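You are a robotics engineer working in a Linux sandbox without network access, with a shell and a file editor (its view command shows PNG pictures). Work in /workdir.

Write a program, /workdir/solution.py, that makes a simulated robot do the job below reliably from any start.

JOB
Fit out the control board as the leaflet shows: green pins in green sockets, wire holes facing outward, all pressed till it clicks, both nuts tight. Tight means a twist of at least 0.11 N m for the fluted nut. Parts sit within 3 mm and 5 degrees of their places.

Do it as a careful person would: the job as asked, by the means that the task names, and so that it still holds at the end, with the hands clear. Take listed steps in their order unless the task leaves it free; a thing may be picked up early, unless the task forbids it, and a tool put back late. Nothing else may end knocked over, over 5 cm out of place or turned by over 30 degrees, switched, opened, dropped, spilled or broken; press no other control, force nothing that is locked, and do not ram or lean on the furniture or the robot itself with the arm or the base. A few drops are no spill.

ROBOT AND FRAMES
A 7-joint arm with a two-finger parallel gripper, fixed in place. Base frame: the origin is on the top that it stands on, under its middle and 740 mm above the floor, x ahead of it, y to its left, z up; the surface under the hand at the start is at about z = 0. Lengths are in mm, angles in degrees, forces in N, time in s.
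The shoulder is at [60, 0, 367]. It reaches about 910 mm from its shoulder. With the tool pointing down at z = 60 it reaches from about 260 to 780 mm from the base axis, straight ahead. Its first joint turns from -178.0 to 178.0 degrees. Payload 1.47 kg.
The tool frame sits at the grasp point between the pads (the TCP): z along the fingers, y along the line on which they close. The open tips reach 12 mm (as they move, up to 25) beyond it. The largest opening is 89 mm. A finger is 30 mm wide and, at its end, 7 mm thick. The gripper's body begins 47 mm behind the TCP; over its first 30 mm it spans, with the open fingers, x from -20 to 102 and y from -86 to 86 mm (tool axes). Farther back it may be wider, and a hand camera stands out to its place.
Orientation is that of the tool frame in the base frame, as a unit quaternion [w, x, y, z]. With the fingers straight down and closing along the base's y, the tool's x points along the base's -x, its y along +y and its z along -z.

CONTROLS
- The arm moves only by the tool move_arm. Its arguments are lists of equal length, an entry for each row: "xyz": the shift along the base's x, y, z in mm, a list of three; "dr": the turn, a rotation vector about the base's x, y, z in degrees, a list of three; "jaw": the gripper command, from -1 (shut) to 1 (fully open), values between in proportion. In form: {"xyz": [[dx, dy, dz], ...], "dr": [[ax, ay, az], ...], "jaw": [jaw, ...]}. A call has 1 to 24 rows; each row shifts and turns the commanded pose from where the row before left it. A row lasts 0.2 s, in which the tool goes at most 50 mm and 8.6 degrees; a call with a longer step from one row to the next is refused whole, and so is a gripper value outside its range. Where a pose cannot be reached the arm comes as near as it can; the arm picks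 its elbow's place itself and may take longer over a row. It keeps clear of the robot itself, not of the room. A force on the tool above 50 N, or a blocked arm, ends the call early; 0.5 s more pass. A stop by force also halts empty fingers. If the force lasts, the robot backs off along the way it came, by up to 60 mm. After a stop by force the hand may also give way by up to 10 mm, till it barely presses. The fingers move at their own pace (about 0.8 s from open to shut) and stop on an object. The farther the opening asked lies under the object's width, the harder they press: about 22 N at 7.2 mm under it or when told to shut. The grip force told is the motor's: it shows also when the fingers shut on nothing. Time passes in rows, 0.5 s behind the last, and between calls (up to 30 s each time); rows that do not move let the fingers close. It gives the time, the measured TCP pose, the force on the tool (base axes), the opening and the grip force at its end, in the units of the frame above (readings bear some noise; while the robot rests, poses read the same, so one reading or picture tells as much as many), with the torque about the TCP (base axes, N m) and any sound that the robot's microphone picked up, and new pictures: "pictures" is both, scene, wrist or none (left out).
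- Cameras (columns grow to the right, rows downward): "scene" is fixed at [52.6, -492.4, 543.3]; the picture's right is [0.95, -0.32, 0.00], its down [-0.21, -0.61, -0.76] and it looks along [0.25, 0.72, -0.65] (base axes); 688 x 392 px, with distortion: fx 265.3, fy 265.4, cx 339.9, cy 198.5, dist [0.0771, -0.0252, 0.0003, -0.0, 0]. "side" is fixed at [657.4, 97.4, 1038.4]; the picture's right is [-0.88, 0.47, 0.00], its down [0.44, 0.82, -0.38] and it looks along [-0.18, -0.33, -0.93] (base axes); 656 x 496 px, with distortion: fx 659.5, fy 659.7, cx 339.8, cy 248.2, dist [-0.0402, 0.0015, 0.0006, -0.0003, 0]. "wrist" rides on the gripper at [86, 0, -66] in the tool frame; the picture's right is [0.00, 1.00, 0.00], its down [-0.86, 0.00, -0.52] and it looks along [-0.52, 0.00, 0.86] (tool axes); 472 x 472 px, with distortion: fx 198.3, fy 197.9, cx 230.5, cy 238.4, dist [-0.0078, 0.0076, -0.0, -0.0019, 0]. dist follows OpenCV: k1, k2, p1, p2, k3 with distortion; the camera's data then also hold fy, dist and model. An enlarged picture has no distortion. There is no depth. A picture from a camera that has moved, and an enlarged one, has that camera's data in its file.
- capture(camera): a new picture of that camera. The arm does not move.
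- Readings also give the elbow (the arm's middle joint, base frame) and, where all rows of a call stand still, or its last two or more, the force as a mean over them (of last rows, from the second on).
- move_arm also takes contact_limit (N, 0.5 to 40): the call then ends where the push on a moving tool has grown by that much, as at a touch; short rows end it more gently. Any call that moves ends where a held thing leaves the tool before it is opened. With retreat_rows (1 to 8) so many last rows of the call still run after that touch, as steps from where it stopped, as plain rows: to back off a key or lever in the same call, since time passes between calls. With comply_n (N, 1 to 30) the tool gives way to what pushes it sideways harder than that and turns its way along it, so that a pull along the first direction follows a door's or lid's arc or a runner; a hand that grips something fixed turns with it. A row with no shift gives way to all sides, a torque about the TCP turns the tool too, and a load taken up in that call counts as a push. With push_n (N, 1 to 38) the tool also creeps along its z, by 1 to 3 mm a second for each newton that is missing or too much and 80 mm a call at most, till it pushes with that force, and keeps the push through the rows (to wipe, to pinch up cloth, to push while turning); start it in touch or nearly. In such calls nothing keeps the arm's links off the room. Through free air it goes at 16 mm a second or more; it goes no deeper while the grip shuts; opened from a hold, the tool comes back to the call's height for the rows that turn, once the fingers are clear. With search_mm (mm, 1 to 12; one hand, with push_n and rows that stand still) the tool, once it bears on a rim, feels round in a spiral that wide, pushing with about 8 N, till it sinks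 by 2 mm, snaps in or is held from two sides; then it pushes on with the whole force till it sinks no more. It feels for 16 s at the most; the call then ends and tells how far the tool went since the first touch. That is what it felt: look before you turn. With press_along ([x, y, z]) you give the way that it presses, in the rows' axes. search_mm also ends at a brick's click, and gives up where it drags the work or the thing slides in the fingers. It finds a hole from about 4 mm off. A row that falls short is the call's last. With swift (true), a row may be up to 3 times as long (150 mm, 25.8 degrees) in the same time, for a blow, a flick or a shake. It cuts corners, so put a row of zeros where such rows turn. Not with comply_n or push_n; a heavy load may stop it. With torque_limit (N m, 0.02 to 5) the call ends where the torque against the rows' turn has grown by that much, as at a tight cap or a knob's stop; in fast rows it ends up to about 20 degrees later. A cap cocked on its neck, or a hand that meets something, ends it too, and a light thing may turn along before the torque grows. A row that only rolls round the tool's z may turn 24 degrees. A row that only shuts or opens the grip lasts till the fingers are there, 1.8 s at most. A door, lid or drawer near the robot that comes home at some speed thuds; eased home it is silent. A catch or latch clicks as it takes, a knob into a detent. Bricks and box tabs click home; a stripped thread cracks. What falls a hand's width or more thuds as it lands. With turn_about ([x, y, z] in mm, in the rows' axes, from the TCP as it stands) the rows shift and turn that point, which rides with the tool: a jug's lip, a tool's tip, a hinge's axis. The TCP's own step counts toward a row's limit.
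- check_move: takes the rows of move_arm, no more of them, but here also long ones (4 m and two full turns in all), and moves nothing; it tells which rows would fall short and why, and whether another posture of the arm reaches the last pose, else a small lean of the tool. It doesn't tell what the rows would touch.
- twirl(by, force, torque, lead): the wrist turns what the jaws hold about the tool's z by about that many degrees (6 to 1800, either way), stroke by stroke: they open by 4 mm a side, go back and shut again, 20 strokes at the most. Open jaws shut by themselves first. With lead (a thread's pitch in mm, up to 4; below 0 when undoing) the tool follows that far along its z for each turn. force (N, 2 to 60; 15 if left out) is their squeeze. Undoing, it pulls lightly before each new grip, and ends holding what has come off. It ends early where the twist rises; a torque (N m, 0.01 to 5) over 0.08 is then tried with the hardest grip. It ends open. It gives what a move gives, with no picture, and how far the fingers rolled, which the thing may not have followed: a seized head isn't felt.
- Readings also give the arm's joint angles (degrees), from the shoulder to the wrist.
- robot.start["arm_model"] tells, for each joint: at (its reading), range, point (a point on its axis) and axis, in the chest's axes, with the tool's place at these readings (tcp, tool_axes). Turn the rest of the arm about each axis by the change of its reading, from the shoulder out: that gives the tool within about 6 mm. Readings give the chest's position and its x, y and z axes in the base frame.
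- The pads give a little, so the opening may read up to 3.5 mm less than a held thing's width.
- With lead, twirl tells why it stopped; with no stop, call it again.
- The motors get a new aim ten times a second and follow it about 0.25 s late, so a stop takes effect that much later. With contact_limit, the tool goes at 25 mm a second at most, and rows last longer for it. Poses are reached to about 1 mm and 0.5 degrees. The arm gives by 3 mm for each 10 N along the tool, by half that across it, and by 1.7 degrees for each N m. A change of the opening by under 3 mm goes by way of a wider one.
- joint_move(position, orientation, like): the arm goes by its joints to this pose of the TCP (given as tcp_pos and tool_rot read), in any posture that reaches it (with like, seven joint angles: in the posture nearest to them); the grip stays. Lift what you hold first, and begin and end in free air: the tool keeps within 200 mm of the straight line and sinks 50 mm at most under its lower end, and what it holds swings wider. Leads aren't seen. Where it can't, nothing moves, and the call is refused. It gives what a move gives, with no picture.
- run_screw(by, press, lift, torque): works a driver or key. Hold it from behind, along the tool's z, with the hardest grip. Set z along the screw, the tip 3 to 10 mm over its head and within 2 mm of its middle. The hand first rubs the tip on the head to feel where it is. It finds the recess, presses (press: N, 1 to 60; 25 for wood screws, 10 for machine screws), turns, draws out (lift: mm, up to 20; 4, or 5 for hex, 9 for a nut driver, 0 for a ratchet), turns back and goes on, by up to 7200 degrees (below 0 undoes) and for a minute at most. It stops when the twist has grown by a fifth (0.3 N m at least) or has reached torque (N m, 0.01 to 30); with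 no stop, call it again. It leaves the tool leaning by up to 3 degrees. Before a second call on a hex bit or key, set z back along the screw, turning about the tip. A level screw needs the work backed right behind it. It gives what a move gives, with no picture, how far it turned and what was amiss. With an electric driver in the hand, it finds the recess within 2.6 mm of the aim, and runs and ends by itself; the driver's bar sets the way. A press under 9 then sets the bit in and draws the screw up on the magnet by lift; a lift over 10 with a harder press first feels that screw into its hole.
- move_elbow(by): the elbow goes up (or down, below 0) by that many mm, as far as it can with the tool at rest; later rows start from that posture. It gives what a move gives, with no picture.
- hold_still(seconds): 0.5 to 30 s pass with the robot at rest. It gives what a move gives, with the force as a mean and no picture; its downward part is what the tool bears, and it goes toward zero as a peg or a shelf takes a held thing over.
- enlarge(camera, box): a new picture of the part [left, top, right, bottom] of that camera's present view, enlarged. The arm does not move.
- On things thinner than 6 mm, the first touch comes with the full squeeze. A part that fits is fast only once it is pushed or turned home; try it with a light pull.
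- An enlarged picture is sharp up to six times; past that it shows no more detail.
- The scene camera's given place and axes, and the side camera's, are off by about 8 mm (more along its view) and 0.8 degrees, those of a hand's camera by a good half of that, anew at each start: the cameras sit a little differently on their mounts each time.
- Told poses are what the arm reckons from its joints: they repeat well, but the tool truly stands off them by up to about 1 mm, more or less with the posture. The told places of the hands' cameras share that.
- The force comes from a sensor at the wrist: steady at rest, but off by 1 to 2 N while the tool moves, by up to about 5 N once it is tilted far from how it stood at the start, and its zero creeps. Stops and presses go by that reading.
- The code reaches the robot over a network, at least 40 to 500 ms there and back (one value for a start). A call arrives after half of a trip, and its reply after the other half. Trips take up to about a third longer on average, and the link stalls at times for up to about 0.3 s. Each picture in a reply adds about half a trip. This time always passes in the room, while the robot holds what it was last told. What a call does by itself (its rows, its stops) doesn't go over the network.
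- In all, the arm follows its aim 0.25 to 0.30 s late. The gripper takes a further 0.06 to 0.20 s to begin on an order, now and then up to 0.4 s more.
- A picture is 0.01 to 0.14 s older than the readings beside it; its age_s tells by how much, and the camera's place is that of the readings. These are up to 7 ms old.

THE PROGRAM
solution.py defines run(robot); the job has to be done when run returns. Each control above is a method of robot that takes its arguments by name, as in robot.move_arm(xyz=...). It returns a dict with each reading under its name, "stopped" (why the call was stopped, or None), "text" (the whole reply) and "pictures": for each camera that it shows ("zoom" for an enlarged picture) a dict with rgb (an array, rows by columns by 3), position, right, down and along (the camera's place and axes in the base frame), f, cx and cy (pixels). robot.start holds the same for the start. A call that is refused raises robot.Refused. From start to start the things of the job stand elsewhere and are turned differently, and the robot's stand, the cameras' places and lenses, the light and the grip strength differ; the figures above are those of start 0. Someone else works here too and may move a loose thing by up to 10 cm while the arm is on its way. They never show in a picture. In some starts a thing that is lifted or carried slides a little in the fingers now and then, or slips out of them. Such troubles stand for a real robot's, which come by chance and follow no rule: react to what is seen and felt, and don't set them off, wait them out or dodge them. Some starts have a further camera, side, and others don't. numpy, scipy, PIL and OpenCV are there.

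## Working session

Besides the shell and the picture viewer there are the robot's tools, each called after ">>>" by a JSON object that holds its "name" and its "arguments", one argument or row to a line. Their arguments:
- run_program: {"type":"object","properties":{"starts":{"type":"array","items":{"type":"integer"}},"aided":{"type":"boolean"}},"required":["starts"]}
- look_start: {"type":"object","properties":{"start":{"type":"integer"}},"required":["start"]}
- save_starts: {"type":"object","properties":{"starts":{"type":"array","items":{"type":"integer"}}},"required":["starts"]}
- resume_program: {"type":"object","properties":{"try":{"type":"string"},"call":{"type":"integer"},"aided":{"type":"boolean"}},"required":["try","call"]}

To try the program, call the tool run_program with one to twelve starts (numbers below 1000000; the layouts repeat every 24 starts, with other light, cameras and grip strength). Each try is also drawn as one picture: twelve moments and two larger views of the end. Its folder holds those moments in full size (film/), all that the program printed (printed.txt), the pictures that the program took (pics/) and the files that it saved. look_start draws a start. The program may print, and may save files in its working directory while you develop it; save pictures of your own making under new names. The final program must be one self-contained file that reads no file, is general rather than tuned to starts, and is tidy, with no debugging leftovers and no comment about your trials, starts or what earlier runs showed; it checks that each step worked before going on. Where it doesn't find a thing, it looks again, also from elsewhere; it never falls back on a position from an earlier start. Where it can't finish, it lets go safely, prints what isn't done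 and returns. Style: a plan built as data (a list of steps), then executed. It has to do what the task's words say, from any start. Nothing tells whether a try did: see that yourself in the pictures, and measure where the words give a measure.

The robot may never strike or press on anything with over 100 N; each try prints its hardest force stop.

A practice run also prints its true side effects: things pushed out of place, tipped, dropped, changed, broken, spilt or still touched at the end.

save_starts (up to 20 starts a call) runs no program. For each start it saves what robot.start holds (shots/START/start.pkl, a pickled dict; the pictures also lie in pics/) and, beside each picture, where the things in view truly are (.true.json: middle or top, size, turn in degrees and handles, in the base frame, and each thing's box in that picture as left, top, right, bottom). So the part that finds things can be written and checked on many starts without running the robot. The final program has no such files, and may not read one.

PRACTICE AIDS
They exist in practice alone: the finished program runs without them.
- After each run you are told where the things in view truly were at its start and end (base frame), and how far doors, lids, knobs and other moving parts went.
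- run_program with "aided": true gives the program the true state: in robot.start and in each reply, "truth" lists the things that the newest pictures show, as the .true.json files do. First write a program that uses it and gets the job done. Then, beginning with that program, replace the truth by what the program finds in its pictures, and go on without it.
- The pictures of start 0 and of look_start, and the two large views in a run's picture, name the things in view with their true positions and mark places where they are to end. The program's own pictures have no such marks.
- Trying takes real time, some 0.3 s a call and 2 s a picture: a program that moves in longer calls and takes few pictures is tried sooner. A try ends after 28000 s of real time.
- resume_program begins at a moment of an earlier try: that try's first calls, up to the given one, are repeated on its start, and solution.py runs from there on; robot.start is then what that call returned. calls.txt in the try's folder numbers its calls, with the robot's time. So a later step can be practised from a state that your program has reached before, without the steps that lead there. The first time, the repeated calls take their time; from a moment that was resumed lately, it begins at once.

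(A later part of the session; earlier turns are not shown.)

>>> {"name": "run_program", "arguments": {
  "starts": [114,66,99],
  "aided": true
}}

```text
start 114: the program ran to its end; ended at 611 s after 373 calls; force stops 0; side effects: none; picture: runs/038_start114/film.png
truly, at the start (base frame, mm): control board middle [386.0, -317.0, 31.0], turned 178.0 degrees; tall spacer middle [663.0, -118.0, 16.0], turned -42.0 degrees; tall spacer middle [575.0, -173.0, 16.0], turned -99.0 degrees; fan bracket middle [237.0, -343.0, 7.0], turned -88.0 degrees; axis driver middle [739.0, -296.0, 11.0], turned 138.0 degrees; axis driver middle [620.0, -284.0, 11.0], turned 164.0 degrees; axis driver middle [580.0, -384.0, 11.0], turned 171.0 degrees; extruder driver middle [319.0, -171.0, 11.0], turned 59.0 degrees; extruder driver middle [532.0, -400.0, 11.0], turned -74.0 degrees; radio module middle [621.0, -351.0, 7.0], turned -166.0 degrees; terminal block middle [266.0, -23.0, 12.0], turned -171.0 degrees; terminal block middle [327.0, -85.0, 12.0], turned -133.0 degrees; terminal block middle [381.0, -168.0, 12.0], turned 103.0 degrees; flat fuse middle [186.0, -184.0, 10.0], turned 163.0 degrees; flat fuse middle [156.0, -273.0, 3.0], turned -108.0 degrees; fluted nut middle [433.0, -137.0, 6.0], turned 116.0 degrees
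truly, at the end (base frame, mm): control board middle [386.0, -317.0, 31.0], turned 178.0 degrees; tall spacer middle [663.0, -118.0, 16.0], turned -42.0 degrees; tall spacer middle [575.0, -173.0, 16.0], turned -99.0 degrees; fan bracket middle [237.0, -343.0, 7.0], turned -88.0 degrees; axis driver middle [739.0, -296.0, 11.0], turned 138.0 degrees; axis driver middle [620.0, -284.0, 11.0], turned 164.0 degrees; axis driver middle [580.0, -384.0, 11.0], turned 171.0 degrees; extruder driver middle [319.0, -171.0, 11.0], turned 59.0 degrees; extruder driver middle [532.0, -400.0, 11.0], turned -74.0 degrees; radio module middle [621.0, -351.0, 7.0], turned -166.0 degrees; terminal block middle [432.0, -258.0, 28.0], turned 178.0 degrees; terminal block middle [462.0, -259.0, 28.0], turned 178.0 degrees; terminal block middle [381.0, -168.0, 12.0], turned 103.0 degrees; flat fuse middle [465.0, -259.0, 42.0], turned -170.0 degrees; flat fuse middle [156.0, -273.0, 3.0], turned -108.0 degrees; fluted nut middle [433.0, -137.0, 6.0], turned 116.0 degrees
key 461
fuse in 15A: the blue fuse could not be gripped where it lay
NOT DONE DEV TIME CAP
real 545

start 66: the program ran to its end; ended at 622 s after 429 calls; force stops 0; side effects: none; picture: runs/038_start66/film.png
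truly, at the start (base frame, mm): control board middle [386.0, -317.0, 31.0], turned 178.0 degrees; tall spacer middle [663.0, -118.0, 16.0], turned -42.0 degrees; tall spacer middle [575.0, -173.0, 16.0], turned -99.0 degrees; fan bracket middle [237.0, -343.0, 7.0], turned -88.0 degrees; axis driver middle [739.0, -296.0, 11.0], turned 138.0 degrees; axis driver middle [620.0, -284.0, 11.0], turned 164.0 degrees; axis driver middle [580.0, -384.0, 11.0], turned 171.0 degrees; extruder driver middle [319.0, -171.0, 11.0], turned 59.0 degrees; extruder driver middle [532.0, -400.0, 11.0], turned -74.0 degrees; radio module middle [621.0, -351.0, 7.0], turned -166.0 degrees; terminal block middle [266.0, -23.0, 12.0], turned -171.0 degrees; terminal block middle [327.0, -85.0, 12.0], turned -133.0 degrees; terminal block middle [381.0, -168.0, 12.0], turned 103.0 degrees; flat fuse middle [186.0, -184.0, 10.0], turned 163.0 degrees; flat fuse middle [156.0, -273.0, 3.0], turned -108.0 degrees; fluted nut middle [433.0, -137.0, 6.0], turned 116.0 degrees
truly, at the end (base frame, mm): control board middle [386.0, -317.0, 31.0], turned 178.0 degrees; tall spacer middle [663.0, -118.0, 16.0], turned -42.0 degrees; tall spacer middle [575.0, -173.0, 16.0], turned -99.0 degrees; fan bracket middle [237.0, -343.0, 7.0], turned -88.0 degrees; axis driver middle [739.0, -296.0, 11.0], turned 138.0 degrees; axis driver middle [620.0, -284.0, 11.0], turned 164.0 degrees; axis driver middle [580.0, -384.0, 11.0], turned 171.0 degrees; extruder driver middle [319.0, -171.0, 11.0], turned 59.0 degrees; extruder driver middle [532.0, -400.0, 11.0], turned -74.0 degrees; radio module middle [621.0, -351.0, 7.0], turned -166.0 degrees; terminal block middle [432.0, -258.0, 28.0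], turned 178.0 degrees; terminal block middle [462.0, -259.0, 28.0], turned 177.0 degrees; terminal block middle [381.0, -168.0, 12.0], turned 103.0 degrees; flat fuse middle [464.0, -260.0, 42.0], turned 143.0 degrees; flat fuse middle [156.0, -273.0, 3.0], turned -108.0 degrees; fluted nut middle [433.0, -137.0, 6.0], turned 116.0 degrees
key 58
fuse in 15A: the blue fuse is not where it was expected
fuse in 15A: the fingers were stopped short of the part
fuse in 15A: the hand was stopped: stopped in row 7: the force on the tool changed by as much as was asked; the commanded pose now lies on the row's line, as far along as the tool got
fuse in 15A: the hand was stopped: stopped in row 6: the force on the tool changed by as much as was asked; the commanded pose now lies on the row's line, as far along as the tool got
NOT DONE DEV TIME CAP
real 549

start 99: the program ran to its end; ended at 506 s after 399 calls; force stops 0; side effects: none; picture: runs/038_start99/film.png
truly, at the start (base frame, mm): control board middle [450.0, -263.0, 31.0], turned 180.0 degrees; tall spacer middle [745.0, -56.0, 16.0], turned -43.0 degrees; tall spacer middle [662.0, -25.0, 16.0], turned 107.0 degrees; fan bracket middle [285.0, -295.0, 7.0], turned -92.0 degrees; axis driver middle [389.0, -68.0, 11.0], turned -94.0 degrees; axis driver middle [577.0, -180.0, 11.0], turned -178.0 degrees; axis driver middle [577.0, -63.0, 11.0], turned 75.0 degrees; extruder driver middle [651.0, -303.0, 11.0], turned 71.0 degrees; extruder driver middle [496.0, -76.0, 11.0], turned 54.0 degrees; radio module middle [547.0, 41.0, 7.0], turned 166.0 degrees; terminal block middle [330.0, -310.0, 12.0], turned -88.0 degrees; terminal block middle [216.0, -327.0, 12.0], turned -118.0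 degrees; terminal block middle [334.0, -49.0, 12.0], turned -90.0 degrees; flat fuse middle [289.0, -141.0, 5.0], turned -88.0 degrees; flat fuse middle [138.0, -333.0, 3.0], turned 139.0 degrees; fluted nut middle [266.0, -104.0, 6.0], turned 131.0 degrees
truly, at the end (base frame, mm): control board middle [450.0, -263.0, 31.0], turned 180.0 degrees; tall spacer middle [745.0, -56.0, 16.0], turned -43.0 degrees; tall spacer middle [662.0, -25.0, 16.0], turned 107.0 degrees; fan bracket middle [285.0, -295.0, 7.0], turned -92.0 degrees; axis driver middle [389.0, -68.0, 11.0], turned -94.0 degrees; axis driver middle [577.0, -180.0, 11.0], turned -178.0 degrees; axis driver middle [577.0, -63.0, 11.0], turned 75.0 degrees; extruder driver middle [651.0, -303.0, 11.0], turned 71.0 degrees; extruder driver middle [496.0, -76.0, 11.0], turned 54.0 degrees; radio module middle [547.0, 41.0, 7.0], turned 166.0 degrees; terminal block middle [524.0, -202.0, 28.0], turned 180.0 degrees; terminal block middle [494.0, -202.0, 28.0], turned -180.0 degrees; terminal block middle [334.0, -49.0, 12.0], turned -90.0 degrees; flat fuse middle [434.0, -202.0, 27.0], turned 0.0 degrees; flat fuse middle [138.0, -333.0, 3.0], turned 139.0 degrees; fluted nut middle [266.0, -104.0, 6.0], turned 131.0 degrees
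key 439
fuse in 15A: the hand was stopped: stopped in row 7: the force on the tool changed by as much as was asked; the commanded pose now lies on the row's line, as far along as the tool got
real 487
```

```bash
cd /workdir && cat lg.py; grep -n "DONE" runs/038_start114/log.txt runs/038_start66/log.txt runs/038_start99/log.txt; awk '/DONE terminal/{c++} c>=2' runs/038_start114/log.txt | cut -c1-190 | head -150
```

```text
import sys,re
L=open(f'runs/{sys.argv[1]}/log.txt').read().split('\n'); a,b=int(sys.argv[2]),int(sys.argv[3]); brief=len(sys.argv)>4
n=0
for l in L:
    m=re.match(r'\[(\d+)\]',l)
    if m: n=int(m[1])
    if a<=n<=b:
        if re.search(r"move_arm (1 |2 \{'contact_limit': 4\}) ?t .* j\s*$",l) and (brief or 'contact' in l): continue
        if brief and re.search(r"(move_arm|joint_move) .* j\s*(\[.*\])?\s*$",l): continue
        l=re.sub(r"\{'contact_limit': ([\d.]+)\}",r"c\1",l).replace('move_arm','m').replace('joint_move','J').replace(', ',' ')
        print(re.sub(r' +',' ',l)[:int(__import__('os').environ.get('W',170))])
runs/038_start114/log.txt:202:[222] -- attempt DONE terminal block in IN 75s
runs/038_start114/log.txt:256:[262] -- attempt DONE terminal block in BED 60s
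runs/038_start66/log.txt:194:[214] -- attempt DONE terminal block in IN 70s
runs/038_start66/log.txt:248:[254] -- attempt DONE terminal block in BED 64s
runs/038_start99/log.txt:205:[227] -- attempt DONE terminal block in IN 46s
runs/038_start99/log.txt:260:[268] -- attempt DONE terminal block in BED 65s
runs/038_start99/log.txt:437:[397] -- attempt DONE fuse in 15A 137s
[262] -- attempt DONE terminal block in BED 60s
[262] -- standing_in False 0s
[262] !! choose TROUBLE the blue fuse could not be gripped where it lay
[262] !! attempt TROUBLE the blue fuse could not be gripped where it lay
[263] joint_move   t 392.9 [406.8, -320.9, 256.2] F [0.0, 0.2, -0.2] w 0.0 21.0 j [-36  -3  -7 138  -1  30   1]   
[264] move_arm 1  t 394.0 [406.9, -320.6, 256.0] F [-0.2, 0.1, -0.1] w 0.0 21.2 j    
[265] move_arm 1  t 396.1 [406.9, -320.6, 255.9] F [-0.2, 0.1, -0.3] w 88.8 0.0 j    
[266]   sight BOARD d [-0.12  0.29 -0.1 ] [-0.06  0.02 -0.01] q 0.76 a 0.80
[266] -- likenesses blue fuse [] 0s
[267] joint_move   t 399.9 [210.6, -188.8, 239.8] F [-0.1, 0.6, -0.4] w 88.8 0.1 j [-80 -60  24 175  39  58 -70]   
[268] move_arm 1  t 401.1 [210.8, -188.9, 240.0] F [0.1, 0.5, -0.4] w 88.8 0.0 j    
[269] move_arm 1  t 402.2 [210.8, -188.9, 240.0] F [0.0, 0.7, -0.5] w 88.8 0.1 j    
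[270] -- leads blue fuse [array([ 188., -185.,    6.])] 1s
[271] joint_move   t 409.0 [205.1, -184.0, 200.9] F [0.1, -0.3, -0.3] w 88.8 0.0 j [-43 -28   0 164 -13  54 141]   
[272] move_arm 1  t 410.1 [205.0, -184.0, 200.9] F [0.2, -0.5, -0.2] w 88.8 0.1 j    
[273] joint_move   t 411.7 [204.5, -183.9, 90.6] F [0.0, -0.3, -0.6] w 88.8 0.0 j [-44  -1  -3 167 -28  26 155]   
[274] move_arm 1  t 412.8 [204.8, -183.7, 90.6] F [0.3, -0.6, -0.4] w 88.8 0.2 j    
[275] move_arm 1  t 413.9 [204.8, -183.7, 90.5] F [0.0, -0.7, -0.4] w 88.8 0.0 j    
[276]   search BLUE_FUSE 3 at [ 187.19 -184.23    3.  ] yaw 69 tilt 90 q 0.35 a 0.63 0.4s
[276]   askew BLUE_FUSE at [ 186.17 -184.23   10.49] tilt 116 q 0.79 a 0.77 4.8s TRUE flat fuse d [-0.17  0.23 -0.49] yaw 163.0 tilt 116
[277] joint_move   t 421.0 [284.7, -186.2, 90.5] F [0.1, -0.5, 0.0] w 88.8 0.1 j [-30   8  -6 154 -18  31 157]   
[278] move_arm 1  t 422.1 [284.6, -186.2, 90.5] F [0.1, -0.4, -0.1] w 88.8 0.2 j    
[279]   triangulated BLUE_FUSE moved [-0.03 -0.12  0.04] tilt 116 TRUE flat fuse d [-0.14  0.35 -0.53] yaw 163.0 tilt 116
[279] -- examine True TRUE flat fuse d [-2.25  1.21  4.22] yaw 163.0 tilt 116 17s
[279] -- seek blue fuse True 21s
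[279] -- recover  36s
[279] -- standing_in False 0s
[279] -- choose fuse in 15A: at [ 186.14 -184.35   10.53] lean 15/None w 19.8 cost -1.5 ROUGH 2s
[280] joint_move   t 427.1 [201.5, -187.2, 119.7] F [0.0, -0.2, -0.3] w 88.8 0.0 j [-43  -8  -5 166 -18  35 158]   
[281] move_arm 1  t 428.2 [201.5, -187.2, 119.8] F [0.0, -0.2, -0.2] w 88.8 0.1 j    
[282] move_arm 1  t 429.9 [201.5, -187.2, 119.7] F [0.0, -0.3, -0.1] w 25.5 0.0 j    
[283]   sight BLUE_FUSE d [0.05 0.03 0.04] [-0.42 -0.27  0.21] q 0.79 a 0.77
[283]   search BLUE_FUSE 1 at [ 187.24 -184.58    3.01] yaw 107 tilt 90 q 0.35 a 0.62 0.2s
[283]   sight BLUE_FUSE d [-0.13  0.03  0.5 ] [0.12 0.2  0.04] q 0.79 a 0.76
[283] -- look_again TRUE flat fuse d [-0.19  0.32 -0.58] yaw 163.0 tilt 116 1s
[284] move_arm 14 {'contact_limit': 4} t 434.4 [189.8, -184.6, 58.7] F [0.1, -0.3, -0.1] w 25.5 0.0 j    
[285]   sight BLUE_FUSE d [-0.22 -0.2   0.  ] [ 0.13  0.91 -0.05] q 0.78 a 0.70
[285] -- look_again TRUE flat fuse d [ 0.03  0.52 -0.58] yaw 163.0 tilt 116 1s
[286] move_arm 6 {'contact_limit': 4} t 437.1 [183.7, -184.3, 35.5] F [-0.1, -0.2, -0.2] w 25.5 0.1 j    
[287] move_arm 6 {'contact_limit': 2.5} t 439.2 [184.0, -184.3, 32.1] F [-0.1, -0.1, 0.0] w 25.5 0.0 j    
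[288] move_arm 1  t 441.3 [184.1, -184.3, 32.5] F [0.1, -0.3, 0.1] w 19.2 27.9 j    
[289]   sight BLUE_FUSE d [ 0.59 -0.99  0.  ] [-0.   -0.    0.01] q 0.42 a -0.11
[289] -- close_on vs plan [-0.44 -0.87  0.19  0.    0.37 -0.01] marks 128 z 14.8 TRUE flat fuse d [ 0.47  0.65 -0.58] yaw 168.0 tilt 113 5s
[290] move_arm 6 {'contact_limit': 8} t 444.0 [183.6, -184.1, 52.3] F [-0.1, -0.1, -0.5] w 19.2 27.6 j    
[291] move_arm 6  t 446.1 [202.3, -186.4, 120.8] F [0.1, -0.5, -0.3] w 19.2 28.4 j    
[292] joint_move   t 450.6 [488.9, -51.2, 150.1] F [-0.1, -0.1, -0.6] w 19.2 27.8 j [ -5  11  -1 137   0  32   0]   
[293] move_arm 1  t 451.7 [488.9, -51.2, 150.0] F [-0.1, 0.0, -0.5] w 19.2 28.0 j    
[294] move_arm 20 {'contact_limit': 4} t 456.6 [489.1, -51.1, 60.9] F [-0.5, 0.1, -0.4] w 19.2 27.7 j    
[295] move_arm 24 {'contact_limit': 2.5} t 462.3 [488.8, -51.2, 42.3] F [-0.1, 0.1, 0.0] w 19.2 28.5 j    
[296] move_arm 24 {'contact_limit': 2.5} t 467.9 [488.8, -51.1, 25.1] F [0.1, 0.3, -0.3] w 19.2 28.1 j  stopped in row 23: TOUCH  
[297] move_arm 1  t 469.4 [488.7, -51.1, 25.0] F [0.0, 0.2, -0.4] w 44.1 0.1 j    
[298] move_arm 6 {'contact_limit': 8} t 471.5 [489.2, -51.1, 50.4] F [-0.2, 0.2, -0.5] w 44.1 0.2 j    
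[299] move_arm 4  t 473.2 [487.9, -51.5, 114.8] F [-0.2, 0.0, -0.7] w 44.1 0.0 j    
[299] -- lay_aside  19s
[299] -- likenesses blue fuse [] 0s
[300] joint_move   t 474.8 [508.5, -52.5, 240.4] F [-0.1, 0.3, -0.6] w 44.1 0.1 j [ -5  -5  -2 143   0  27   0]   
[301] move_arm 1  t 475.9 [508.5, -52.7, 239.8] F [0.0, 0.1, -0.4] w 44.1 0.0 j    
[302] move_arm 1  t 477.6 [508.5, -52.7, 239.8] F [0.0, 0.3, -0.3] w 88.8 0.2 j    
[303] -- leads blue fuse [array([478., -50.,   6.])] 1s
[304] joint_move   t 480.5 [460.8, -47.6, 90.4] F [0.1, 0.5, -0.5] w 88.8 0.0 j [ -7  16   1 154   4  -5  -3]   
[305] move_arm 1  t 481.6 [461.2, -47.7, 90.8] F [-0.1, 0.4, -0.4] w 88.8 0.0 j    
[306] move_arm 1  t 482.6 [461.2, -47.7, 90.8] F [0.0, 0.5, -0.4] w 88.8 0.1 j    
[307]   search BLUE_FUSE 3 at [480.5  -50.16   2.98] yaw -167 tilt 90 q 0.82 a 0.92 0.4s
[307] -- examine True TRUE flat fuse d [ 2.28 -0.31 -2.74] yaw 173.0 tilt 90 3s
[307] -- seek blue fuse True 6s
[307] -- choose fuse in 15A: at [480.5  -50.16   2.98] lean 0/0 w 18.8 cost 0.7 STAGE 0s
[308] joint_move   t 488.3 [477.4, -49.7, 116.2] F [-0.1, -0.1, -0.6] w 88.8 0.1 j [ -34   17   26  139  -16   27 -168]   
[309] move_arm 1  t 489.4 [477.2, -49.6, 116.1] F [0.0, 0.0, -0.6] w 88.8 0.1 j    
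[310] move_arm 1  t 491.3 [477.3, -49.6, 116.1] F [0.0, 0.0, -0.7] w 25.5 0.1 j    
[311]   sight BLUE_FUSE d [-0.23  0.28  0.  ] [-0.  -0.   0.1] q 0.78 a 0.80
[311]   search BLUE_FUSE 1 at [480.22 -49.86   3.07] yaw 120 tilt 90 q 0.78 a 0.80 0.2s
[311]   sight BLUE_FUSE d [-0.33  0.05  0.66] [-0.01  0.05  0.04] q 0.78 a 0.80
[311] -- look_again TRUE flat fuse d [-0.27 -0.13  0.02] yaw 173.0 tilt 90 1s
[312] move_arm 14 {'contact_limit': 4} t 495.8 [475.5, -49.5, 53.7] F [0.1, 0.3, -0.6] w 25.5 0.0 j    
[313]   sight BLUE_FUSE d [-0.15 -0.11 -0.  ] [-0.   -0.    0.19] q 0.92 a 0.76
[313] -- look_again TRUE flat fuse d [-0.12 -0.02  0.02] yaw 173.0 tilt 90 1s
[314] move_arm 6 {'contact_limit': 4} t 498.5 [477.0, -49.7, 28.7] F [0.2, 0.2, -0.7] w 25.5 0.0 j    
[315] move_arm 8 {'contact_limit': 2.5} t 500.9 [476.4, -49.5, 25.0] F [-0.3, 0.2, 0.2] w 25.5 0.1 j  stopped in row 8: TOUCH  
[316] move_arm 2  t 502.2 [476.5, -49.4, 25.0] F [-0.2, 0.1, 0.0] w 25.5 0.1 j    
[317] move_arm 1  t 503.8 [476.5, -49.4, 25.2] F [0.0, 0.2, 0.3] w 18.9 21.1 j    
[318]   sight BLUE_FUSE d [-0.08  0.06  0.  ] [ 0.   -0.   -0.03] q 0.72 a 0.24
[318] -- close_on vs plan [ 0.07  0.05 -0.45 -0.    0.09  0.03] marks 148 z 2.5 TRUE flat fuse d [-0.36  0.11  0.46] yaw -76.0 tilt 90 4s
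[319] move_arm 6 {'contact_limit': 8} t 506.8 [476.4, -49.6, 45.5] F [0.1, 0.2, -0.7] w 18.9 21.4 j    
[320] move_arm 6  t 508.9 [477.1, -49.1, 114.7] F [-0.4, 0.1, -0.6] w 18.9 20.6 j    
[321] joint_move   t 516.6 [461.2, -259.3, 154.8] F [-0.3, 0.5, -0.5] w 18.9 21.2 j [-30  17  -3 127   2  36 148]   
[322] move_arm 1  t 517.7 [461.2, -259.2, 154.8] F [-0.1, 0.4, -0.6] w 18.9 20.8 j    
[323]   sight BOARD d [-0.27 -0.51 -0.  ] [-0.02  0.03  0.  ] q 0.68 a 0.72
[324]   slide [0. 0. 0.] pitch 0.0 gain 0.000 n 148 0.0s
[324] -- check_hold  TRUE flat fuse d [ 0.24  0.62 -0.25] yaw 7.0 tilt 90 1s
[325] move_arm 15 {'contact_limit': 4} t 522.8 [460.8, -259.2, 85.1] F [0.0, 0.1, -0.5] w 18.9 20.9 j    
[326] move_arm 4 {'contact_limit': 4} t 524.5 [461.7, -259.6, 71.3] F [-0.1, 0.3, -0.3] w 18.9 20.9 j    
[327] move_arm 2 {'contact_limit': 4} t 525.8 [460.7, -259.4, 71.4] F [-0.1, -0.1, -0.3] w 18.9 21.4 j    
[328] move_arm 14 {'contact_limit': 2.5} t 528.6 [460.8, -259.6, 65.1] F [0.1, 0.1, 0.0] w 18.9 20.8 j  stopped in row 10: TOUCH  
[329] move_arm 1  t 530.5 [460.8, -259.6, 65.1] F [0.0, 0.1, -0.3] w 26.1 0.0 j    
[330] move_arm 7 {'contact_limit': 8} t 532.8 [460.8, -260.1, 90.5] F [0.0, 0.3, -0.5] w 26.1 0.0 j    
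[331] move_arm 4  t 534.5 [459.7, -259.5, 154.8] F [0.0, 0.1, -0.4] w 26.1 0.0 j    
[332]   sight BLUE_FUSE d [-0.25  0.17  0.  ] [-0.   -0.    0.15] q 0.70 a 0.85
[332]   search BLUE_FUSE 1 at [ 464.07 -259.63   42.7 ] yaw 161 tilt 90 q 0.71 a 0.85 0.2s
[332]   sight BLUE_FUSE d [-0.54  0.03  1.08] [-0.37 -0.46 -0.05] q 0.71 a 0.85
[332] -- look_again TRUE flat fuse d [-0.13 -0.36 -0.59] yaw 150.0 tilt 90 1s
[332] -- set_down  20s
[332] -- choose fuse in 15A: at [ 464.13 -259.64   42.59] lean 60/30 w 18.8 cost 3.9  0s
[333] joint_move   t 543.0 [375.8, -256.4, 99.1] F [-0.2, 2.1, -0.4] w 26.1 0.1 j [ -30   25  -28  152  121   66 -168]   
[334] move_arm 1  t 544.1 [375.9, -256.4, 99.1] F [-0.2, 2.0, -0.4] w 26.1 0.0 j    
[335] move_arm 1  t 545.2 [375.9, -256.4, 99.1] F [-0.4, 2.1, -0.4] w 26.1 0.0 j    
[336]   sight BOARD d [ 0.26  0.39 -0.  ] [-0.02  0.05 -0.06] q 0.71 a 0.80
[337]   sight BLUE_FUSE d [-0.15 -0.42  0.  ] [-0.  -0.   0.1] q 0.69 a 0.88
[337]   search BLUE_FUSE 1 at [ 464.24 -259.76   42.63] yaw -170 tilt 90 q 0.69 a 0.88 0.2s
[337]   sight BLUE_FUSE d [-0.34  0.01  0.55] [0.07 0.09 0.06] q 0.68 a 0.87
[337] -- look_again TRUE flat fuse d [-0.28 -0.24 -0.56] yaw 150.0 tilt 90 1s
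[338] move_arm 13 {'contact_limit': 4} t 550.4 [412.6, -258.2, 58.4] F [-0.3, 1.9, -0.4] w 26.1 0.0 j    
[339]   sight BLUE_FUSE d [0.06 0.26 0.  ] [-0.   -0.    0.03] q 0.71 a 0.89
[339] -- look_again TRUE flat fuse d [-0.34 -0.5  -0.56] yaw 150.0 tilt 90 1s
[340] move_arm 7 {'contact_limit': 4} t 553.2 [437.0, -258.9, 45.9] F [-0.4, 1.9, -0.1] w 26.1 0.1 j    
[341] move_arm 4 {'contact_limit': 2.5} t 554.9 [436.6, -258.9, 43.4] F [-0.2, 1.9, 0.0] w 26.1 0.1 j    
[342] move_arm 1  t 557.0 [436.7, -258.6, 43.5] F [-0.3, 1.8, -0.3] w 18.9 28.3 j    
[343]   sight BLUE_FUSE d [0.2  0.04 0.  ] [ 0.   -0.   -0.08] q 0.63 a 0.82
[343] -- close_on vs plan [ 0.15 -0.09  0.31 -0.07 -0.41  0.04] marks 72 z 42.5 TRUE flat fuse d [-0.55  0.34 -0.56] yaw 86.0 tilt 90 5s
[344] move_arm 6 {'contact_limit': 8} t 559.8 [436.4, -259.1, 64.2] F [-0.3, 1.9, -0.1] w 18.9 28.2 j    
[345] move_arm 6  t 562.0 [376.6, -256.4, 97.7] F [-0.2, 1.8, 0.0] w 18.9 27.9 j    
[346] joint_move   t 564.0 [376.3, -256.4, 207.4] F [-0.3, 1.9, -0.4] w 18.9 27.8 j [ -26   -4  -31  157  106   48 -152]   
[347] move_arm 1  t 565.1 [376.0, -255.9, 208.0] F [-0.5, 1.7, -0.2] w 18.9 28.0 j    
[348] joint_move REFUSED it found no way there; nothing moved
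[349] joint_move   t 568.8 [303.2, -224.1, 98.5] F [-0.3, 1.0, -0.7] w 18.9 28.0 j [-74   8  23 157  90  24 -46]   
[350] move_arm 1  t 569.9 [303.2, -224.2, 98.5] F [-0.3, 0.9, -0.6] w 18.9 28.2 j    
[351] joint_move   t 573.3 [336.6, -254.9, 136.3] F [-0.1, 1.0, -0.4] w 18.9 28.0 j [-127   19   83  155   75    1   59]   
[352] move_arm 1  t 574.4 [336.5, -254.7, 136.2] F [-0.2, 0.9, -0.3] w 18.9 27.5 j    
[353]   slide [0.06 0.   0.05] pitch 0.0 gain 0.003 n 72 0.0s
[353] -- check_hold  TRUE flat fuse d [ 0.11 -0.17  0.43] yaw -2.0 tilt 0 1s
[354]   sight BOARD d [-0.13  0.22 -0.02] [-0.04  0.08  0.03] q 0.68 a 0.79
[356] move_arm 2 {'contact_limit': 8} t 577.1 [336.5, -254.7, 136.2] F [0.0, 1.1, -0.4] w 18.9 27.8 j    
[357] joint_move REFUSED it found no way there; nothing moved
[358] joint_move   t 581.4 [307.1, -229.6, 102.6] F [-0.1, 0.8, -0.3] w 18.9 28.3 j [-73   7  23 156  92  24 -47]   
[359] move_arm 1  t 582.5 [306.6, -229.5, 102.2] F [-0.2, 0.9, -0.4] w 18.9 28.0 j    
[360] joint_move   t 585.7 [376.2, -256.4, 208.5] F [-0.4, 1.9, -0.1] w 18.9 28.2 j [ -26   -4  -32  158  107   47 -152]   
[361] move_arm 1  t 586.8 [376.3, -256.4, 208.5] F [-0.3, 1.8, -0.1] w 18.9 27.5 j    
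[362] joint_move   t 588.4 [376.2, -256.2, 98.2] F [0.0, 2.0, -0.1] w 18.9 27.9 j [ -28   26  -30  152  121   68 -167]   
[363] move_arm 1  t 589.6 [376.0, -256.0, 98.4] F [0.0, 2.0, -0.1] w 18.9 27.7 j    
[364]   sight BOARD d [ 0.2  -0.14 -0.  ] [-0.02  0.05  0.04] q 0.72 a 0.84
[365]   slide [0.09 0.   0.48] pitch 0.0 gain 0.155 n 72 0.0s
[365] -- check_hold  TRUE flat fuse d [-0.17 -0.09 -0.07] yaw 165.0 tilt 90 1s
[366] move_arm 15 {'contact_limit': 4} t 594.7 [436.1, -259.3, 63.9] F [-0.3, 1.8, 0.1] w 18.9 27.7 j    
[367] move_arm 4 {'contact_limit': 4} t 596.5 [436.4, -258.4, 49.3] F [-0.3, 1.9, -0.4] w 18.9 28.0 j    
[368] move_arm 13 {'contact_limit': 2.5} t 599.5 [437.3, -258.3, 43.5] F [-0.4, 2.0, 0.1] w 18.9 28.0 j  stopped in row 11: TOUCH  
[369] move_arm 1  t 600.8 [437.2, -258.3, 43.4] F [-0.4, 2.0, -0.4] w 26.1 0.0 j    
[370] move_arm 6 {'contact_limit': 8} t 602.8 [414.2, -257.7, 54.9] F [0.0, 2.0, 0.0] w 26.1 0.1 j    
[371] move_arm 3  t 604.4 [376.6, -256.5, 97.9] F [-0.2, 1.9, -0.4] w 26.1 0.2 j    
[372]   sight BLUE_FUSE d [0.17 0.4  0.  ] [-0.   -0.    0.21] q 0.68 a 0.87
[372]   search BLUE_FUSE 1 at [ 464.72 -258.98   42.65] yaw 163 tilt 90 q 0.69 a 0.87 0.2s
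[372]   sight BLUE_FUSE d [-0.35  0.    0.58] [-0.26 -0.35 -0.07] q 0.69 a 0.87
```

```bash
cd /workdir && awk '/DONE terminal/{c++} c>=2' runs/038_start66/log.txt | cut -c1-190 | head -170
```

```text
[254] -- attempt DONE terminal block in BED 64s
[254] -- standing_in False 0s
[254] -- choose fuse in 15A: at [ 179.48 -187.38    3.  ] lean 50/50 w 18.8 cost 5.9 STAGE 0s
[255] joint_move   t 310.4 [241.3, -207.1, 94.1] F [-0.5, 0.0, -0.2] w 0.0 21.2 j [-23  31 -14 127  -9  71 166]   
[256] move_arm 1  t 311.3 [241.4, -207.0, 94.1] F [-0.5, -0.1, -0.1] w 0.0 21.2 j    
[257] move_arm 1  t 312.7 [241.4, -207.0, 94.1] F [-0.5, 0.0, -0.2] w 26.0 0.0 j    
[258]   sight BLUE_FUSE d [ 3.21 -1.79 -0.  ] [0.   0.   1.01] q 0.28 a 0.28
[258]   search BLUE_FUSE 3 at [ 184.59 -182.74    2.97] yaw -53 tilt 90 q 0.49 a 0.74 0.5s
[258]   sight BLUE_FUSE d [-0.06 -0.25  0.05] [ 4.31  2.99 -1.54] q 0.54 a 0.74
[258] -- look_again TRUE flat fuse d [ 1.41 -1.26  7.03] yaw 163.0 tilt 116 1s
[258] -- choose fuse in 15A: at [ 184.59 -182.74    2.97] lean 30/None w 19.2 cost 0.0 ROUGH 4s
[259] joint_move   t 318.9 [220.5, -195.0, 111.4] F [-0.3, -0.3, 0.0] w 26.0 0.0 j [-30   9 -12 149 -12  51 167]   
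[260] move_arm 1  t 319.8 [220.8, -195.4, 111.5] F [-0.1, -0.3, 0.0] w 26.0 0.0 j    
[261] move_arm 1  t 320.8 [220.8, -195.4, 111.5] F [0.0, -0.3, 0.2] w 26.0 0.1 j    
[262]   sight BLUE_FUSE d [ 1.94 -0.98  0.  ] [0.   0.   0.15] q 0.52 a 0.45
[262]   search BLUE_FUSE 3 at [ 186.61 -183.98    3.  ] yaw -57 tilt 90 q 0.52 a 0.45 0.4s
[262]   sight BLUE_FUSE d [-0.07 -0.02  0.97] [ 0.64  0.65 -0.02] q 0.49 a 0.45
[262] -- look_again TRUE flat fuse d [-0.53 -0.28  7.03] yaw 163.0 tilt 116 1s
[263] move_arm 13 {'contact_limit': 4} t 325.0 [201.8, -189.5, 55.5] F [0.0, -0.3, 0.0] w 26.0 0.1 j    
[264]   sight BLUE_FUSE d [ 0.31 -0.11  0.  ] [ 0.   -0.   -0.28] q 0.42 a 0.32
[264] !! look_again TROUBLE the blue fuse is not where it was expected
[264] !! attempt TROUBLE the blue fuse is not where it was expected
[265] move_arm 7 {'contact_limit': 8} t 327.5 [214.6, -193.6, 76.9] F [-0.3, -0.3, 0.0] w 26.0 0.1 j    
[266] move_arm 4  t 329.0 [234.3, -201.4, 135.8] F [-0.3, -0.2, -0.1] w 26.0 0.0 j    
[267] joint_move   t 333.4 [406.2, -320.2, 256.1] F [-0.1, -0.1, -0.5] w 26.0 0.1 j [-30  -3 -12 138  -1  30   1]   
[268] move_arm 1  t 334.3 [406.0, -320.4, 256.0] F [0.1, -0.2, -0.5] w 26.0 0.0 j    
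[269] move_arm 1  t 335.9 [406.0, -320.4, 255.9] F [0.0, -0.1, -0.3] w 88.3 0.0 j    
[270]   sight BOARD d [ 0.09  0.34 -0.16] [-0.02 -0.01 -0.04] q 0.79 a 0.70
[270] -- likenesses blue fuse [] 0s
[271] joint_move REFUSED it found no way there; nothing moved
[272] joint_move   t 338.5 [304.9, -245.3, 280.3] F [0.5, -0.2, -0.5] w 88.3 0.0 j [-53 -30   3 157  16  42 -32]   
[273] move_arm 1  t 339.4 [305.4, -245.7, 280.5] F [0.1, -0.1, -0.2] w 88.3 0.0 j    
[274] joint_move REFUSED it found no way there; nothing moved
[275] joint_move REFUSED it found no way there; nothing moved
[276] move_arm 15  t 343.5 [258.9, -213.5, 267.1] F [0.1, 0.0, -0.3] w 88.3 0.1 j    
[277] joint_move REFUSED it found no way there; nothing moved
[278] move_arm 22  t 348.8 [213.6, -191.1, 240.7] F [0.0, 0.1, -0.2] w 88.3 0.0 j    
[279] move_arm 1  t 349.8 [213.6, -191.1, 240.7] F [0.0, 0.0, -0.2] w 88.3 0.0 j    
[280] -- leads blue fuse [array([ 188., -184.,    6.])] 1s
[281] joint_move   t 355.6 [204.5, -182.8, 200.4] F [0.2, -0.3, 0.0] w 88.3 0.1 j [-43 -28   0 165 -13  54 141]   
[282] move_arm 1  t 356.5 [204.5, -182.8, 200.5] F [0.1, -0.2, 0.2] w 88.3 0.1 j    
[283] joint_move   t 358.0 [204.6, -182.7, 91.0] F [0.0, -0.4, 0.1] w 88.3 0.0 j [-43  -1  -4 167 -28  26 154]   
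[284] move_arm 1  t 358.9 [204.5, -182.7, 91.1] F [0.0, -0.4, 0.3] w 88.3 0.0 j    
[285] move_arm 1  t 359.9 [204.6, -182.7, 91.1] F [0.0, -0.2, 0.1] w 88.3 0.1 j    
[286]   search BLUE_FUSE 3 at [ 193.39 -185.69    3.02] yaw 121 tilt 90 q 0.34 a 0.48 0.4s
[286]   askew BLUE_FUSE at [ 186.3  -183.98    9.64] tilt 116 q 0.83 a 0.52 4.9s TRUE flat fuse d [-0.3  -0.02  0.36] yaw 163.0 tilt 116
[287] joint_move   t 366.5 [284.5, -185.7, 91.1] F [0.1, -0.2, 0.3] w 88.3 0.0 j [-29   8  -6 155 -18  30 156]   
[288] move_arm 1  t 367.4 [284.4, -185.7, 91.2] F [0.0, -0.2, 0.2] w 88.3 0.0 j    
[289]   triangulated BLUE_FUSE moved [-0.23  0.26  0.97] tilt 116 TRUE flat fuse d [-0.06 -0.28 -0.62] yaw 163.0 tilt 116
[289] -- examine True TRUE flat fuse d [-1.73  0.13  4.21] yaw 163.0 tilt 116 16s
[289] -- seek blue fuse True 23s
[289] -- recover  30s
[289] -- standing_in False 0s
[289] -- choose fuse in 15A: at [ 186.06 -183.72   10.62] lean 15/None w 19.5 cost -3.0 ROUGH 3s
[290] joint_move   t 375.4 [203.6, -189.6, 116.3] F [-0.1, -0.3, 0.3] w 88.3 0.0 j [-45  -6  -4 164 -13  35 -17]   
[291] move_arm 1  t 376.3 [203.7, -189.7, 116.3] F [0.0, -0.2, 0.2] w 88.3 0.1 j    
[292] move_arm 1  t 377.9 [203.5, -189.4, 117.5] F [0.1, -0.2, 0.2] w 25.6 0.0 j    
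[293]   sight BLUE_FUSE d [-0.01 -0.53  0.06] [-0.1   0.44  0.43] q 0.74 a 0.56
[293]   search BLUE_FUSE 1 at [ 180.53 -182.62    3.01] yaw -136 tilt 90 q 0.46 a 0.75 0.2s
[293]   sight BLUE_FUSE d [ 0.32 -0.11  0.42] [-0.34  0.08  0.19] q 0.74 a 0.56
[293] -- look_again TRUE flat fuse d [-0.06  0.25 -0.68] yaw 163.0 tilt 116 1s
[294] move_arm 14 {'contact_limit': 4} t 382.0 [194.6, -187.3, 55.8] F [0.1, -0.3, 0.1] w 25.6 0.1 j    
[295]   sight BLUE_FUSE d [-0.08 -0.02  0.06] [0.23 0.26 0.04] q 0.69 a 0.44
[295] -- look_again TRUE flat fuse d [ 0.03  0.27 -0.73] yaw 163.0 tilt 116 1s
[296] move_arm 6 {'contact_limit': 4} t 384.4 [187.3, -184.3, 32.2] F [0.1, -0.4, 0.6] w 25.6 0.5 j    
[297] move_arm 5 {'contact_limit': 2.5} t 385.7 [187.2, -184.2, 32.0] F [-0.1, -0.4, 0.4] w 25.6 0.1 j  stopped in row 3: TOUCH  
[297] !! close_on TROUBLE the fingers were stopped short of the part
[297] !! attempt TROUBLE the fingers were stopped short of the part
[298] move_arm 7 {'contact_limit': 8} t 388.0 [193.7, -185.7, 56.1] F [0.0, -0.4, 0.2] w 25.6 0.1 j    
[299] move_arm 4  t 389.6 [205.1, -189.8, 119.2] F [0.1, -0.3, 0.2] w 25.6 0.1 j    
[300] joint_move   t 391.8 [405.0, -319.8, 255.7] F [0.1, 0.0, -0.1] w 25.6 0.0 j [-39  -3  -4 138   0  30   0]   
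[301] move_arm 1  t 393.5 [406.6, -320.2, 256.2] F [0.0, -0.1, 0.0] w 25.6 0.1 j    
[302] move_arm 1  t 395.0 [406.7, -320.2, 256.3] F [-0.1, -0.1, -0.1] w 88.3 0.0 j    
[303]   sight BOARD d [-0.1   0.2  -0.04] [-0.01  0.01 -0.01] q 0.79 a 0.69
[303] -- recover  6s
[303] -- standing_in False 0s
[303] -- choose fuse in 15A: at [ 185.97 -184.27   10.73] lean 12/None w 19.6 cost -2.6 ROUGH 2s
[304] joint_move   t 400.3 [175.0, -200.7, 119.3] F [0.2, -0.4, 0.0] w 88.3 0.0 j [-71 -11   8 169  20  31 -61]   
[305] move_arm 1  t 401.2 [175.1, -200.8, 120.3] F [0.1, -0.2, 0.2] w 88.3 0.1 j    
[306] move_arm 1  t 402.9 [175.1, -200.8, 120.2] F [0.1, -0.4, 0.0] w 25.2 0.0 j    
[307]   sight BLUE_FUSE d [ 0.27  1.16 -0.01] [ 0.27 -0.56  1.06] q 0.83 a 0.56
[307]   search BLUE_FUSE 1 at [ 190.46 -182.64    3.01] yaw -90 tilt 90 q 0.36 a 0.78 0.2s
[307]   sight BLUE_FUSE d [-0.04  0.04 -0.1 ] [-0.63 -1.59 -0.11] q 0.83 a 0.57
[307] -- look_again TRUE flat fuse d [ 0.75  0.11 -0.73] yaw 165.0 tilt 115 1s
[308] move_arm 14 {'contact_limit': 4} t 407.1 [178.2, -191.8, 58.8] F [0.2, -0.4, 0.3] w 25.2 0.0 j    
[309]   sight BLUE_FUSE d [ 0.17  0.04 -0.05] [ 0.07 -0.39  0.06] q 0.67 a 0.39
[309] -- look_again TRUE flat fuse d [ 0.58  0.07 -0.68] yaw 165.0 tilt 115 1s
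[310] move_arm 7 {'contact_limit': 4} t 409.7 [179.6, -187.4, 39.6] F [-0.2, -0.3, 0.3] w 25.2 0.0 j  stopped in row 7: TOUCH  
[310] !! close_on TROUBLE the hand was stopped: stopped in row 7: the force on the tool changed by as much as was asked; the commanded pose now lies on the row's line, as far along as the to
[310] !! attempt TROUBLE the hand was stopped: stopped in row 7: the force on the tool changed by as much as was asked; the commanded pose now lies on the row's line, as far along as the too
[311] move_arm 7 {'contact_limit': 8} t 411.9 [178.0, -192.0, 64.9] F [0.1, -0.7, 0.2] w 25.2 0.0 j    
[312] move_arm 4  t 413.4 [173.5, -201.7, 127.6] F [0.1, -0.2, 0.2] w 25.2 0.0 j    
[313] joint_move   t 415.8 [407.1, -319.4, 255.9] F [-0.2, -0.2, 0.0] w 25.2 0.0 j [-44  -3   2 138   0  30   0]   
[314] move_arm 1  t 416.7 [406.7, -319.5, 255.9] F [-0.2, 0.0, 0.0] w 25.2 0.0 j    
[315] move_arm 1  t 418.5 [406.7, -319.5, 255.9] F [-0.3, 0.0, 0.0] w 88.8 0.1 j    
[316]   sight BOARD d [ 0.12 -0.09 -0.08] [-0.02  0.01  0.01] q 0.80 a 0.68
[316] -- recover  5s
[316] -- standing_in False 0s
[316] -- choose fuse in 15A: at [ 186.42 -183.07   10.68] lean 15/None w 19.8 cost -2.9 ROUGH 2s
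[317] joint_move   t 425.8 [204.9, -189.2, 118.7] F [0.0, -0.3, 0.3] w 88.8 0.0 j [-46  -6  -2 164 -12  36 162]   
[318] move_arm 1  t 426.8 [205.1, -189.3, 118.8] F [-0.1, -0.4, 0.3] w 88.8 0.1 j    
[319] move_arm 1  t 428.5 [205.1, -189.3, 118.7] F [0.0, -0.3, 0.2] w 26.5 0.0 j    
[320]   sight BLUE_FUSE d [ 1.39  2.8  -0.02] [ 0.26 -0.23 -0.18] q 0.84 a 0.50
[320]   search BLUE_FUSE 1 at [ 195.08 -181.91    3.  ] yaw 8 tilt 90 q 0.33 a 0.47 0.2s
[320]   sight BLUE_FUSE d [ 0.06 -0.01 -0.26] [ 0.07 -0.15 -0.  ] q 0.84 a 0.50
[320] -- look_again TRUE flat fuse d [ 0.19 -0.72 -0.66] yaw 165.0 tilt 115 1s
[321] move_arm 14 {'contact_limit': 4} t 432.7 [195.6, -183.1, 57.6] F [0.1, -0.2, 0.3] w 26.5 0.0 j    
[322]   sight BLUE_FUSE d [ 0.02 -0.39 -0.06] [0.03 0.22 0.02] q 0.81 a 0.43
[322] -- look_again TRUE flat fuse d [ 0.17 -0.34 -0.59] yaw 165.0 tilt 115 1s
[323] move_arm 6 {'contact_limit': 4} t 435.2 [189.0, -180.8, 34.0] F [0.2, -0.2, 0.2] w 26.5 0.0 j  stopped in row 6: TOUCH  
[323] !! close_on TROUBLE the hand was stopped: stopped in row 6: the force on the tool changed by as much as was asked; the commanded pose now lies on the row's line, as far along as the to
[323] !! attempt TROUBLE the hand was stopped: stopped in row 6: the force on the tool changed by as much as was asked; the commanded pose now lies on the row's line, as far along as the too
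[324] move_arm 6 {'contact_limit': 8} t 437.1 [195.0, -183.7, 58.5] F [-0.2, -0.2, 0.3] w 26.5 0.0 j    
[325] move_arm 4  t 438.7 [206.2, -186.4, 121.6] F [-0.3, -0.1, 0.3] w 26.5 0.0 j    
[326] joint_move   t 442.9 [406.6, -319.5, 256.5] F [0.2, 0.1, 0.0] w 26.5 0.1 j [-30  -3 -13 138  -1  30   0]   
[327] move_arm 1  t 443.9 [406.4, -319.5, 256.3] F [0.0, 0.2, -0.1] w 26.5 0.0 j    
[328] move_arm 1  t 445.6 [406.3, -319.5, 256.1] F [0.0, 0.0, 0.0] w 88.3 0.0 j    
[329]   sight BOARD d [-0.13 -0.15  0.01] [-0.01  0.01 -0.01] q 0.80 a 0.69
[329] -- recover  7s
[329] -- standing_in False 0s
[329] -- choose fuse in 15A: at [ 187.83 -180.66   10.59] lean 15/None w 19.6 cost -3.0 ROUGH 3s
[330] joint_move   t 451.2 [203.6, -183.8, 119.7] F [0.5, -0.5, -0.1] w 88.3 0.1 j [-40  -8  -7 166 -17  36 -22]   
[331] move_arm 1  t 452.9 [202.8, -183.6, 119.7] F [-0.1, -0.1, 0.1] w 88.3 0.0 j    
[332] move_arm 1  t 454.5 [202.8, -183.6, 119.7] F [-0.1, -0.2, 0.2] w 25.6 0.1 j    
[333]   sight BLUE_FUSE d [-0.19  0.71 -0.07] [-0.45  0.09  0.65] q 0.75 a 0.53
[333]   search BLUE_FUSE 1 at [ 182.53 -178.77    3.01] yaw 75 tilt 90 q 0.45 a 0.70 0.2s
[333]   sight BLUE_FUSE d [-0.27  0.05 -0.35] [-0.03  0.13  0.03] q 0.75 a 0.54
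[333] -- look_again TRUE flat fuse d [ 0.36 -0.05 -0.53] yaw 166.0 tilt 115 1s
[334] move_arm 14 {'contact_limit': 4} t 458.6 [193.1, -181.2, 60.2] F [0.0, 0.0, 0.4] w 25.6 0.1 j    
[335]   sight BLUE_FUSE d [-0.47  0.06 -0.05] [-0.24  0.    0.28] q 0.71 a 0.46
[335] -- look_again TRUE flat fuse d [ 0.82 -0.11 -0.48] yaw 166.0 tilt 115 1s
[336] move_arm 7 {'contact_limit': 4} t 461.2 [184.6, -179.7, 34.9] F [0.0, 0.0, 0.2] w 25.6 0.1 j    
[337] move_arm 5 {'contact_limit': 2.5} t 462.9 [184.7, -179.5, 31.8] F [-0.1, -0.3, 0.2] w 25.6 0.1 j    
[338] move_arm 1  t 464.8 [184.7, -179.3, 32.1] F [0.0, -0.5, 0.5] w 19.2 28.5 j    
[339]   sight BLUE_FUSE d [-0.   -0.95  0.  ] [ 0.   -0.    0.01] q 0.26 a 0.06
[339] -- close_on vs plan [ 0.13  0.94  0.33 -0.   -0.04 -0.01] marks 86 z 14.6 TRUE flat fuse d [ 1.79  0.63 -0.47] yaw 173.0 tilt 114 4s
[340] move_arm 6 {'contact_limit': 8} t 467.1 [184.6, -178.8, 52.0] F [0.1, -0.1, 0.2] w 19.2 27.5 j    
[341] move_arm 6  t 469.1 [202.4, -180.6, 120.1] F [0.1, 0.0, 0.3] w 19.2 27.7 j    
[342] joint_move   t 470.9 [490.0, -50.4, 149.9] F [0.3, -0.2, 0.0] w 19.2 27.6 j [ -8  11   1 136   0  32   0]   
[343] move_arm 1  t 471.8 [488.5, -51.2, 150.0] F [0.0, 0.1, 0.0] w 19.2 27.4 j    
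[344] move_arm 20 {'contact_limit': 4} t 476.6 [488.8, -51.4, 60.4] F [0.0, -0.1, 0.0] w 19.2 28.0 j    
[345] move_arm 24 {'contact_limit': 2.5} t 482.1 [488.8, -51.4, 42.2] F [0.0, -0.1, 0.2] w 19.2 28.6 j    
[346] move_arm 24 {'contact_limit': 2.5} t 487.5 [488.9, -51.1, 25.5] F [0.0, -0.1, 0.5] w 19.2 27.8 j  stopped in row 23: TOUCH  
[347] move_arm 1  t 488.8 [488.9, -51.0, 25.4] F [0.0, 0.0, 0.2] w 44.0 0.0 j    
[348] move_arm 6 {'contact_limit': 8} t 490.7 [489.2, -50.8, 50.3] F [0.0, -0.1, 0.1] w 44.0 0.1 j    
[349] move_arm 4  t 492.2 [487.4, -51.7, 115.5] F [0.1, -0.2, -0.1] w 44.0 0.0 j    
[349] -- lay_aside  16s
[349] -- likenesses blue fuse [] 0s
[350] joint_move   t 493.5 [524.3, -55.9, 240.9] F [-0.2, -0.2, 0.3] w 44.0 0.0 j [ -7  -2   0 140   0  27   1]   
[351] move_arm 1  t 494.5 [524.5, -55.9, 240.5] F [0.0, -0.1, -0.2] w 44.0 0.1 j    
[352] move_arm 1  t 496.0 [524.4, -55.9, 240.4] F [0.1, -0.1, -0.2] w 88.3 0.0 j    
[353] -- leads blue fuse [array([501., -51.,   6.])] 1s
[354] joint_move   t 498.4 [484.6, -49.2, 91.1] F [-0.4, 0.3, 0.0] w 88.3 0.0 j [ -6  18  -1 149  -2  -3   2]   
[355] move_arm 1  t 499.3 [484.6, -49.1, 91.2] F [0.0, 0.1, 0.0] w 88.3 0.0 j    
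[356] move_arm 1  t 500.2 [484.6, -49.1, 91.2] F [-0.2, 0.2, 0.0] w 88.3 0.1 j    
[357]   search BLUE_FUSE 3 at [497.91 -52.17   3.14] yaw 124 tilt 90 q 0.88 a 0.83 0.4s
[357] -- examine True TRUE flat fuse d [-3.25 -0.65 -2.81] yaw -7.0 tilt 90 3s
[357] -- seek blue fuse True 6s
[357] -- choose fuse in 15A: at [497.91 -52.17   3.14] lean 0/0 w 18.8 cost 1.0 STAGE 0s
[358] joint_move   t 505.8 [501.5, -52.6, 115.9] F [-0.2, 0.0, -0.1] w 88.3 0.0 j [ -32   20   24  134  -16   29 -168]   
[359] move_arm 1  t 506.8 [501.5, -52.5, 115.8] F [0.1, -0.1, 0.2] w 88.3 0.1 j    
[360] move_arm 1  t 508.5 [501.5, -52.5, 115.7] F [0.2, -0.3, 0.2] w 25.6 0.1 j    
[361]   sight BLUE_FUSE d [ 0.05  0.73 -0.  ] [ 0.    0.   -0.04] q 0.83 a 0.68
[361]   search BLUE_FUSE 1 at [498.03 -51.44   2.98] yaw -24 tilt 90 q 0.83 a 0.68 0.2s
[361]   sight BLUE_FUSE d [ 0.09 -0.    0.09] [0.78 3.32 0.12] q 0.88 a 0.69
[361] -- look_again TRUE flat fuse d [ 0.04 -0.56 -0.14] yaw -7.0 tilt 90 1s
[362] move_arm 14 {'contact_limit': 4} t 512.7 [501.8, -52.4, 55.5] F [-0.1, -0.2, 0.3] w 25.6 0.2 j    
[363]   sight BLUE_FUSE d [ 0.13 -0.39 -0.  ] [ 0.    0.   -0.05] q 0.84 a 0.68
[363] -- look_again TRUE flat fuse d [-0.09 -0.17 -0.14] yaw -7.0 tilt 90 1s
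[364] move_arm 7 {'contact_limit': 4} t 515.2 [500.6, -52.0, 28.5] F [0.2, 0.0, 0.2] w 25.6 0.0 j    
```

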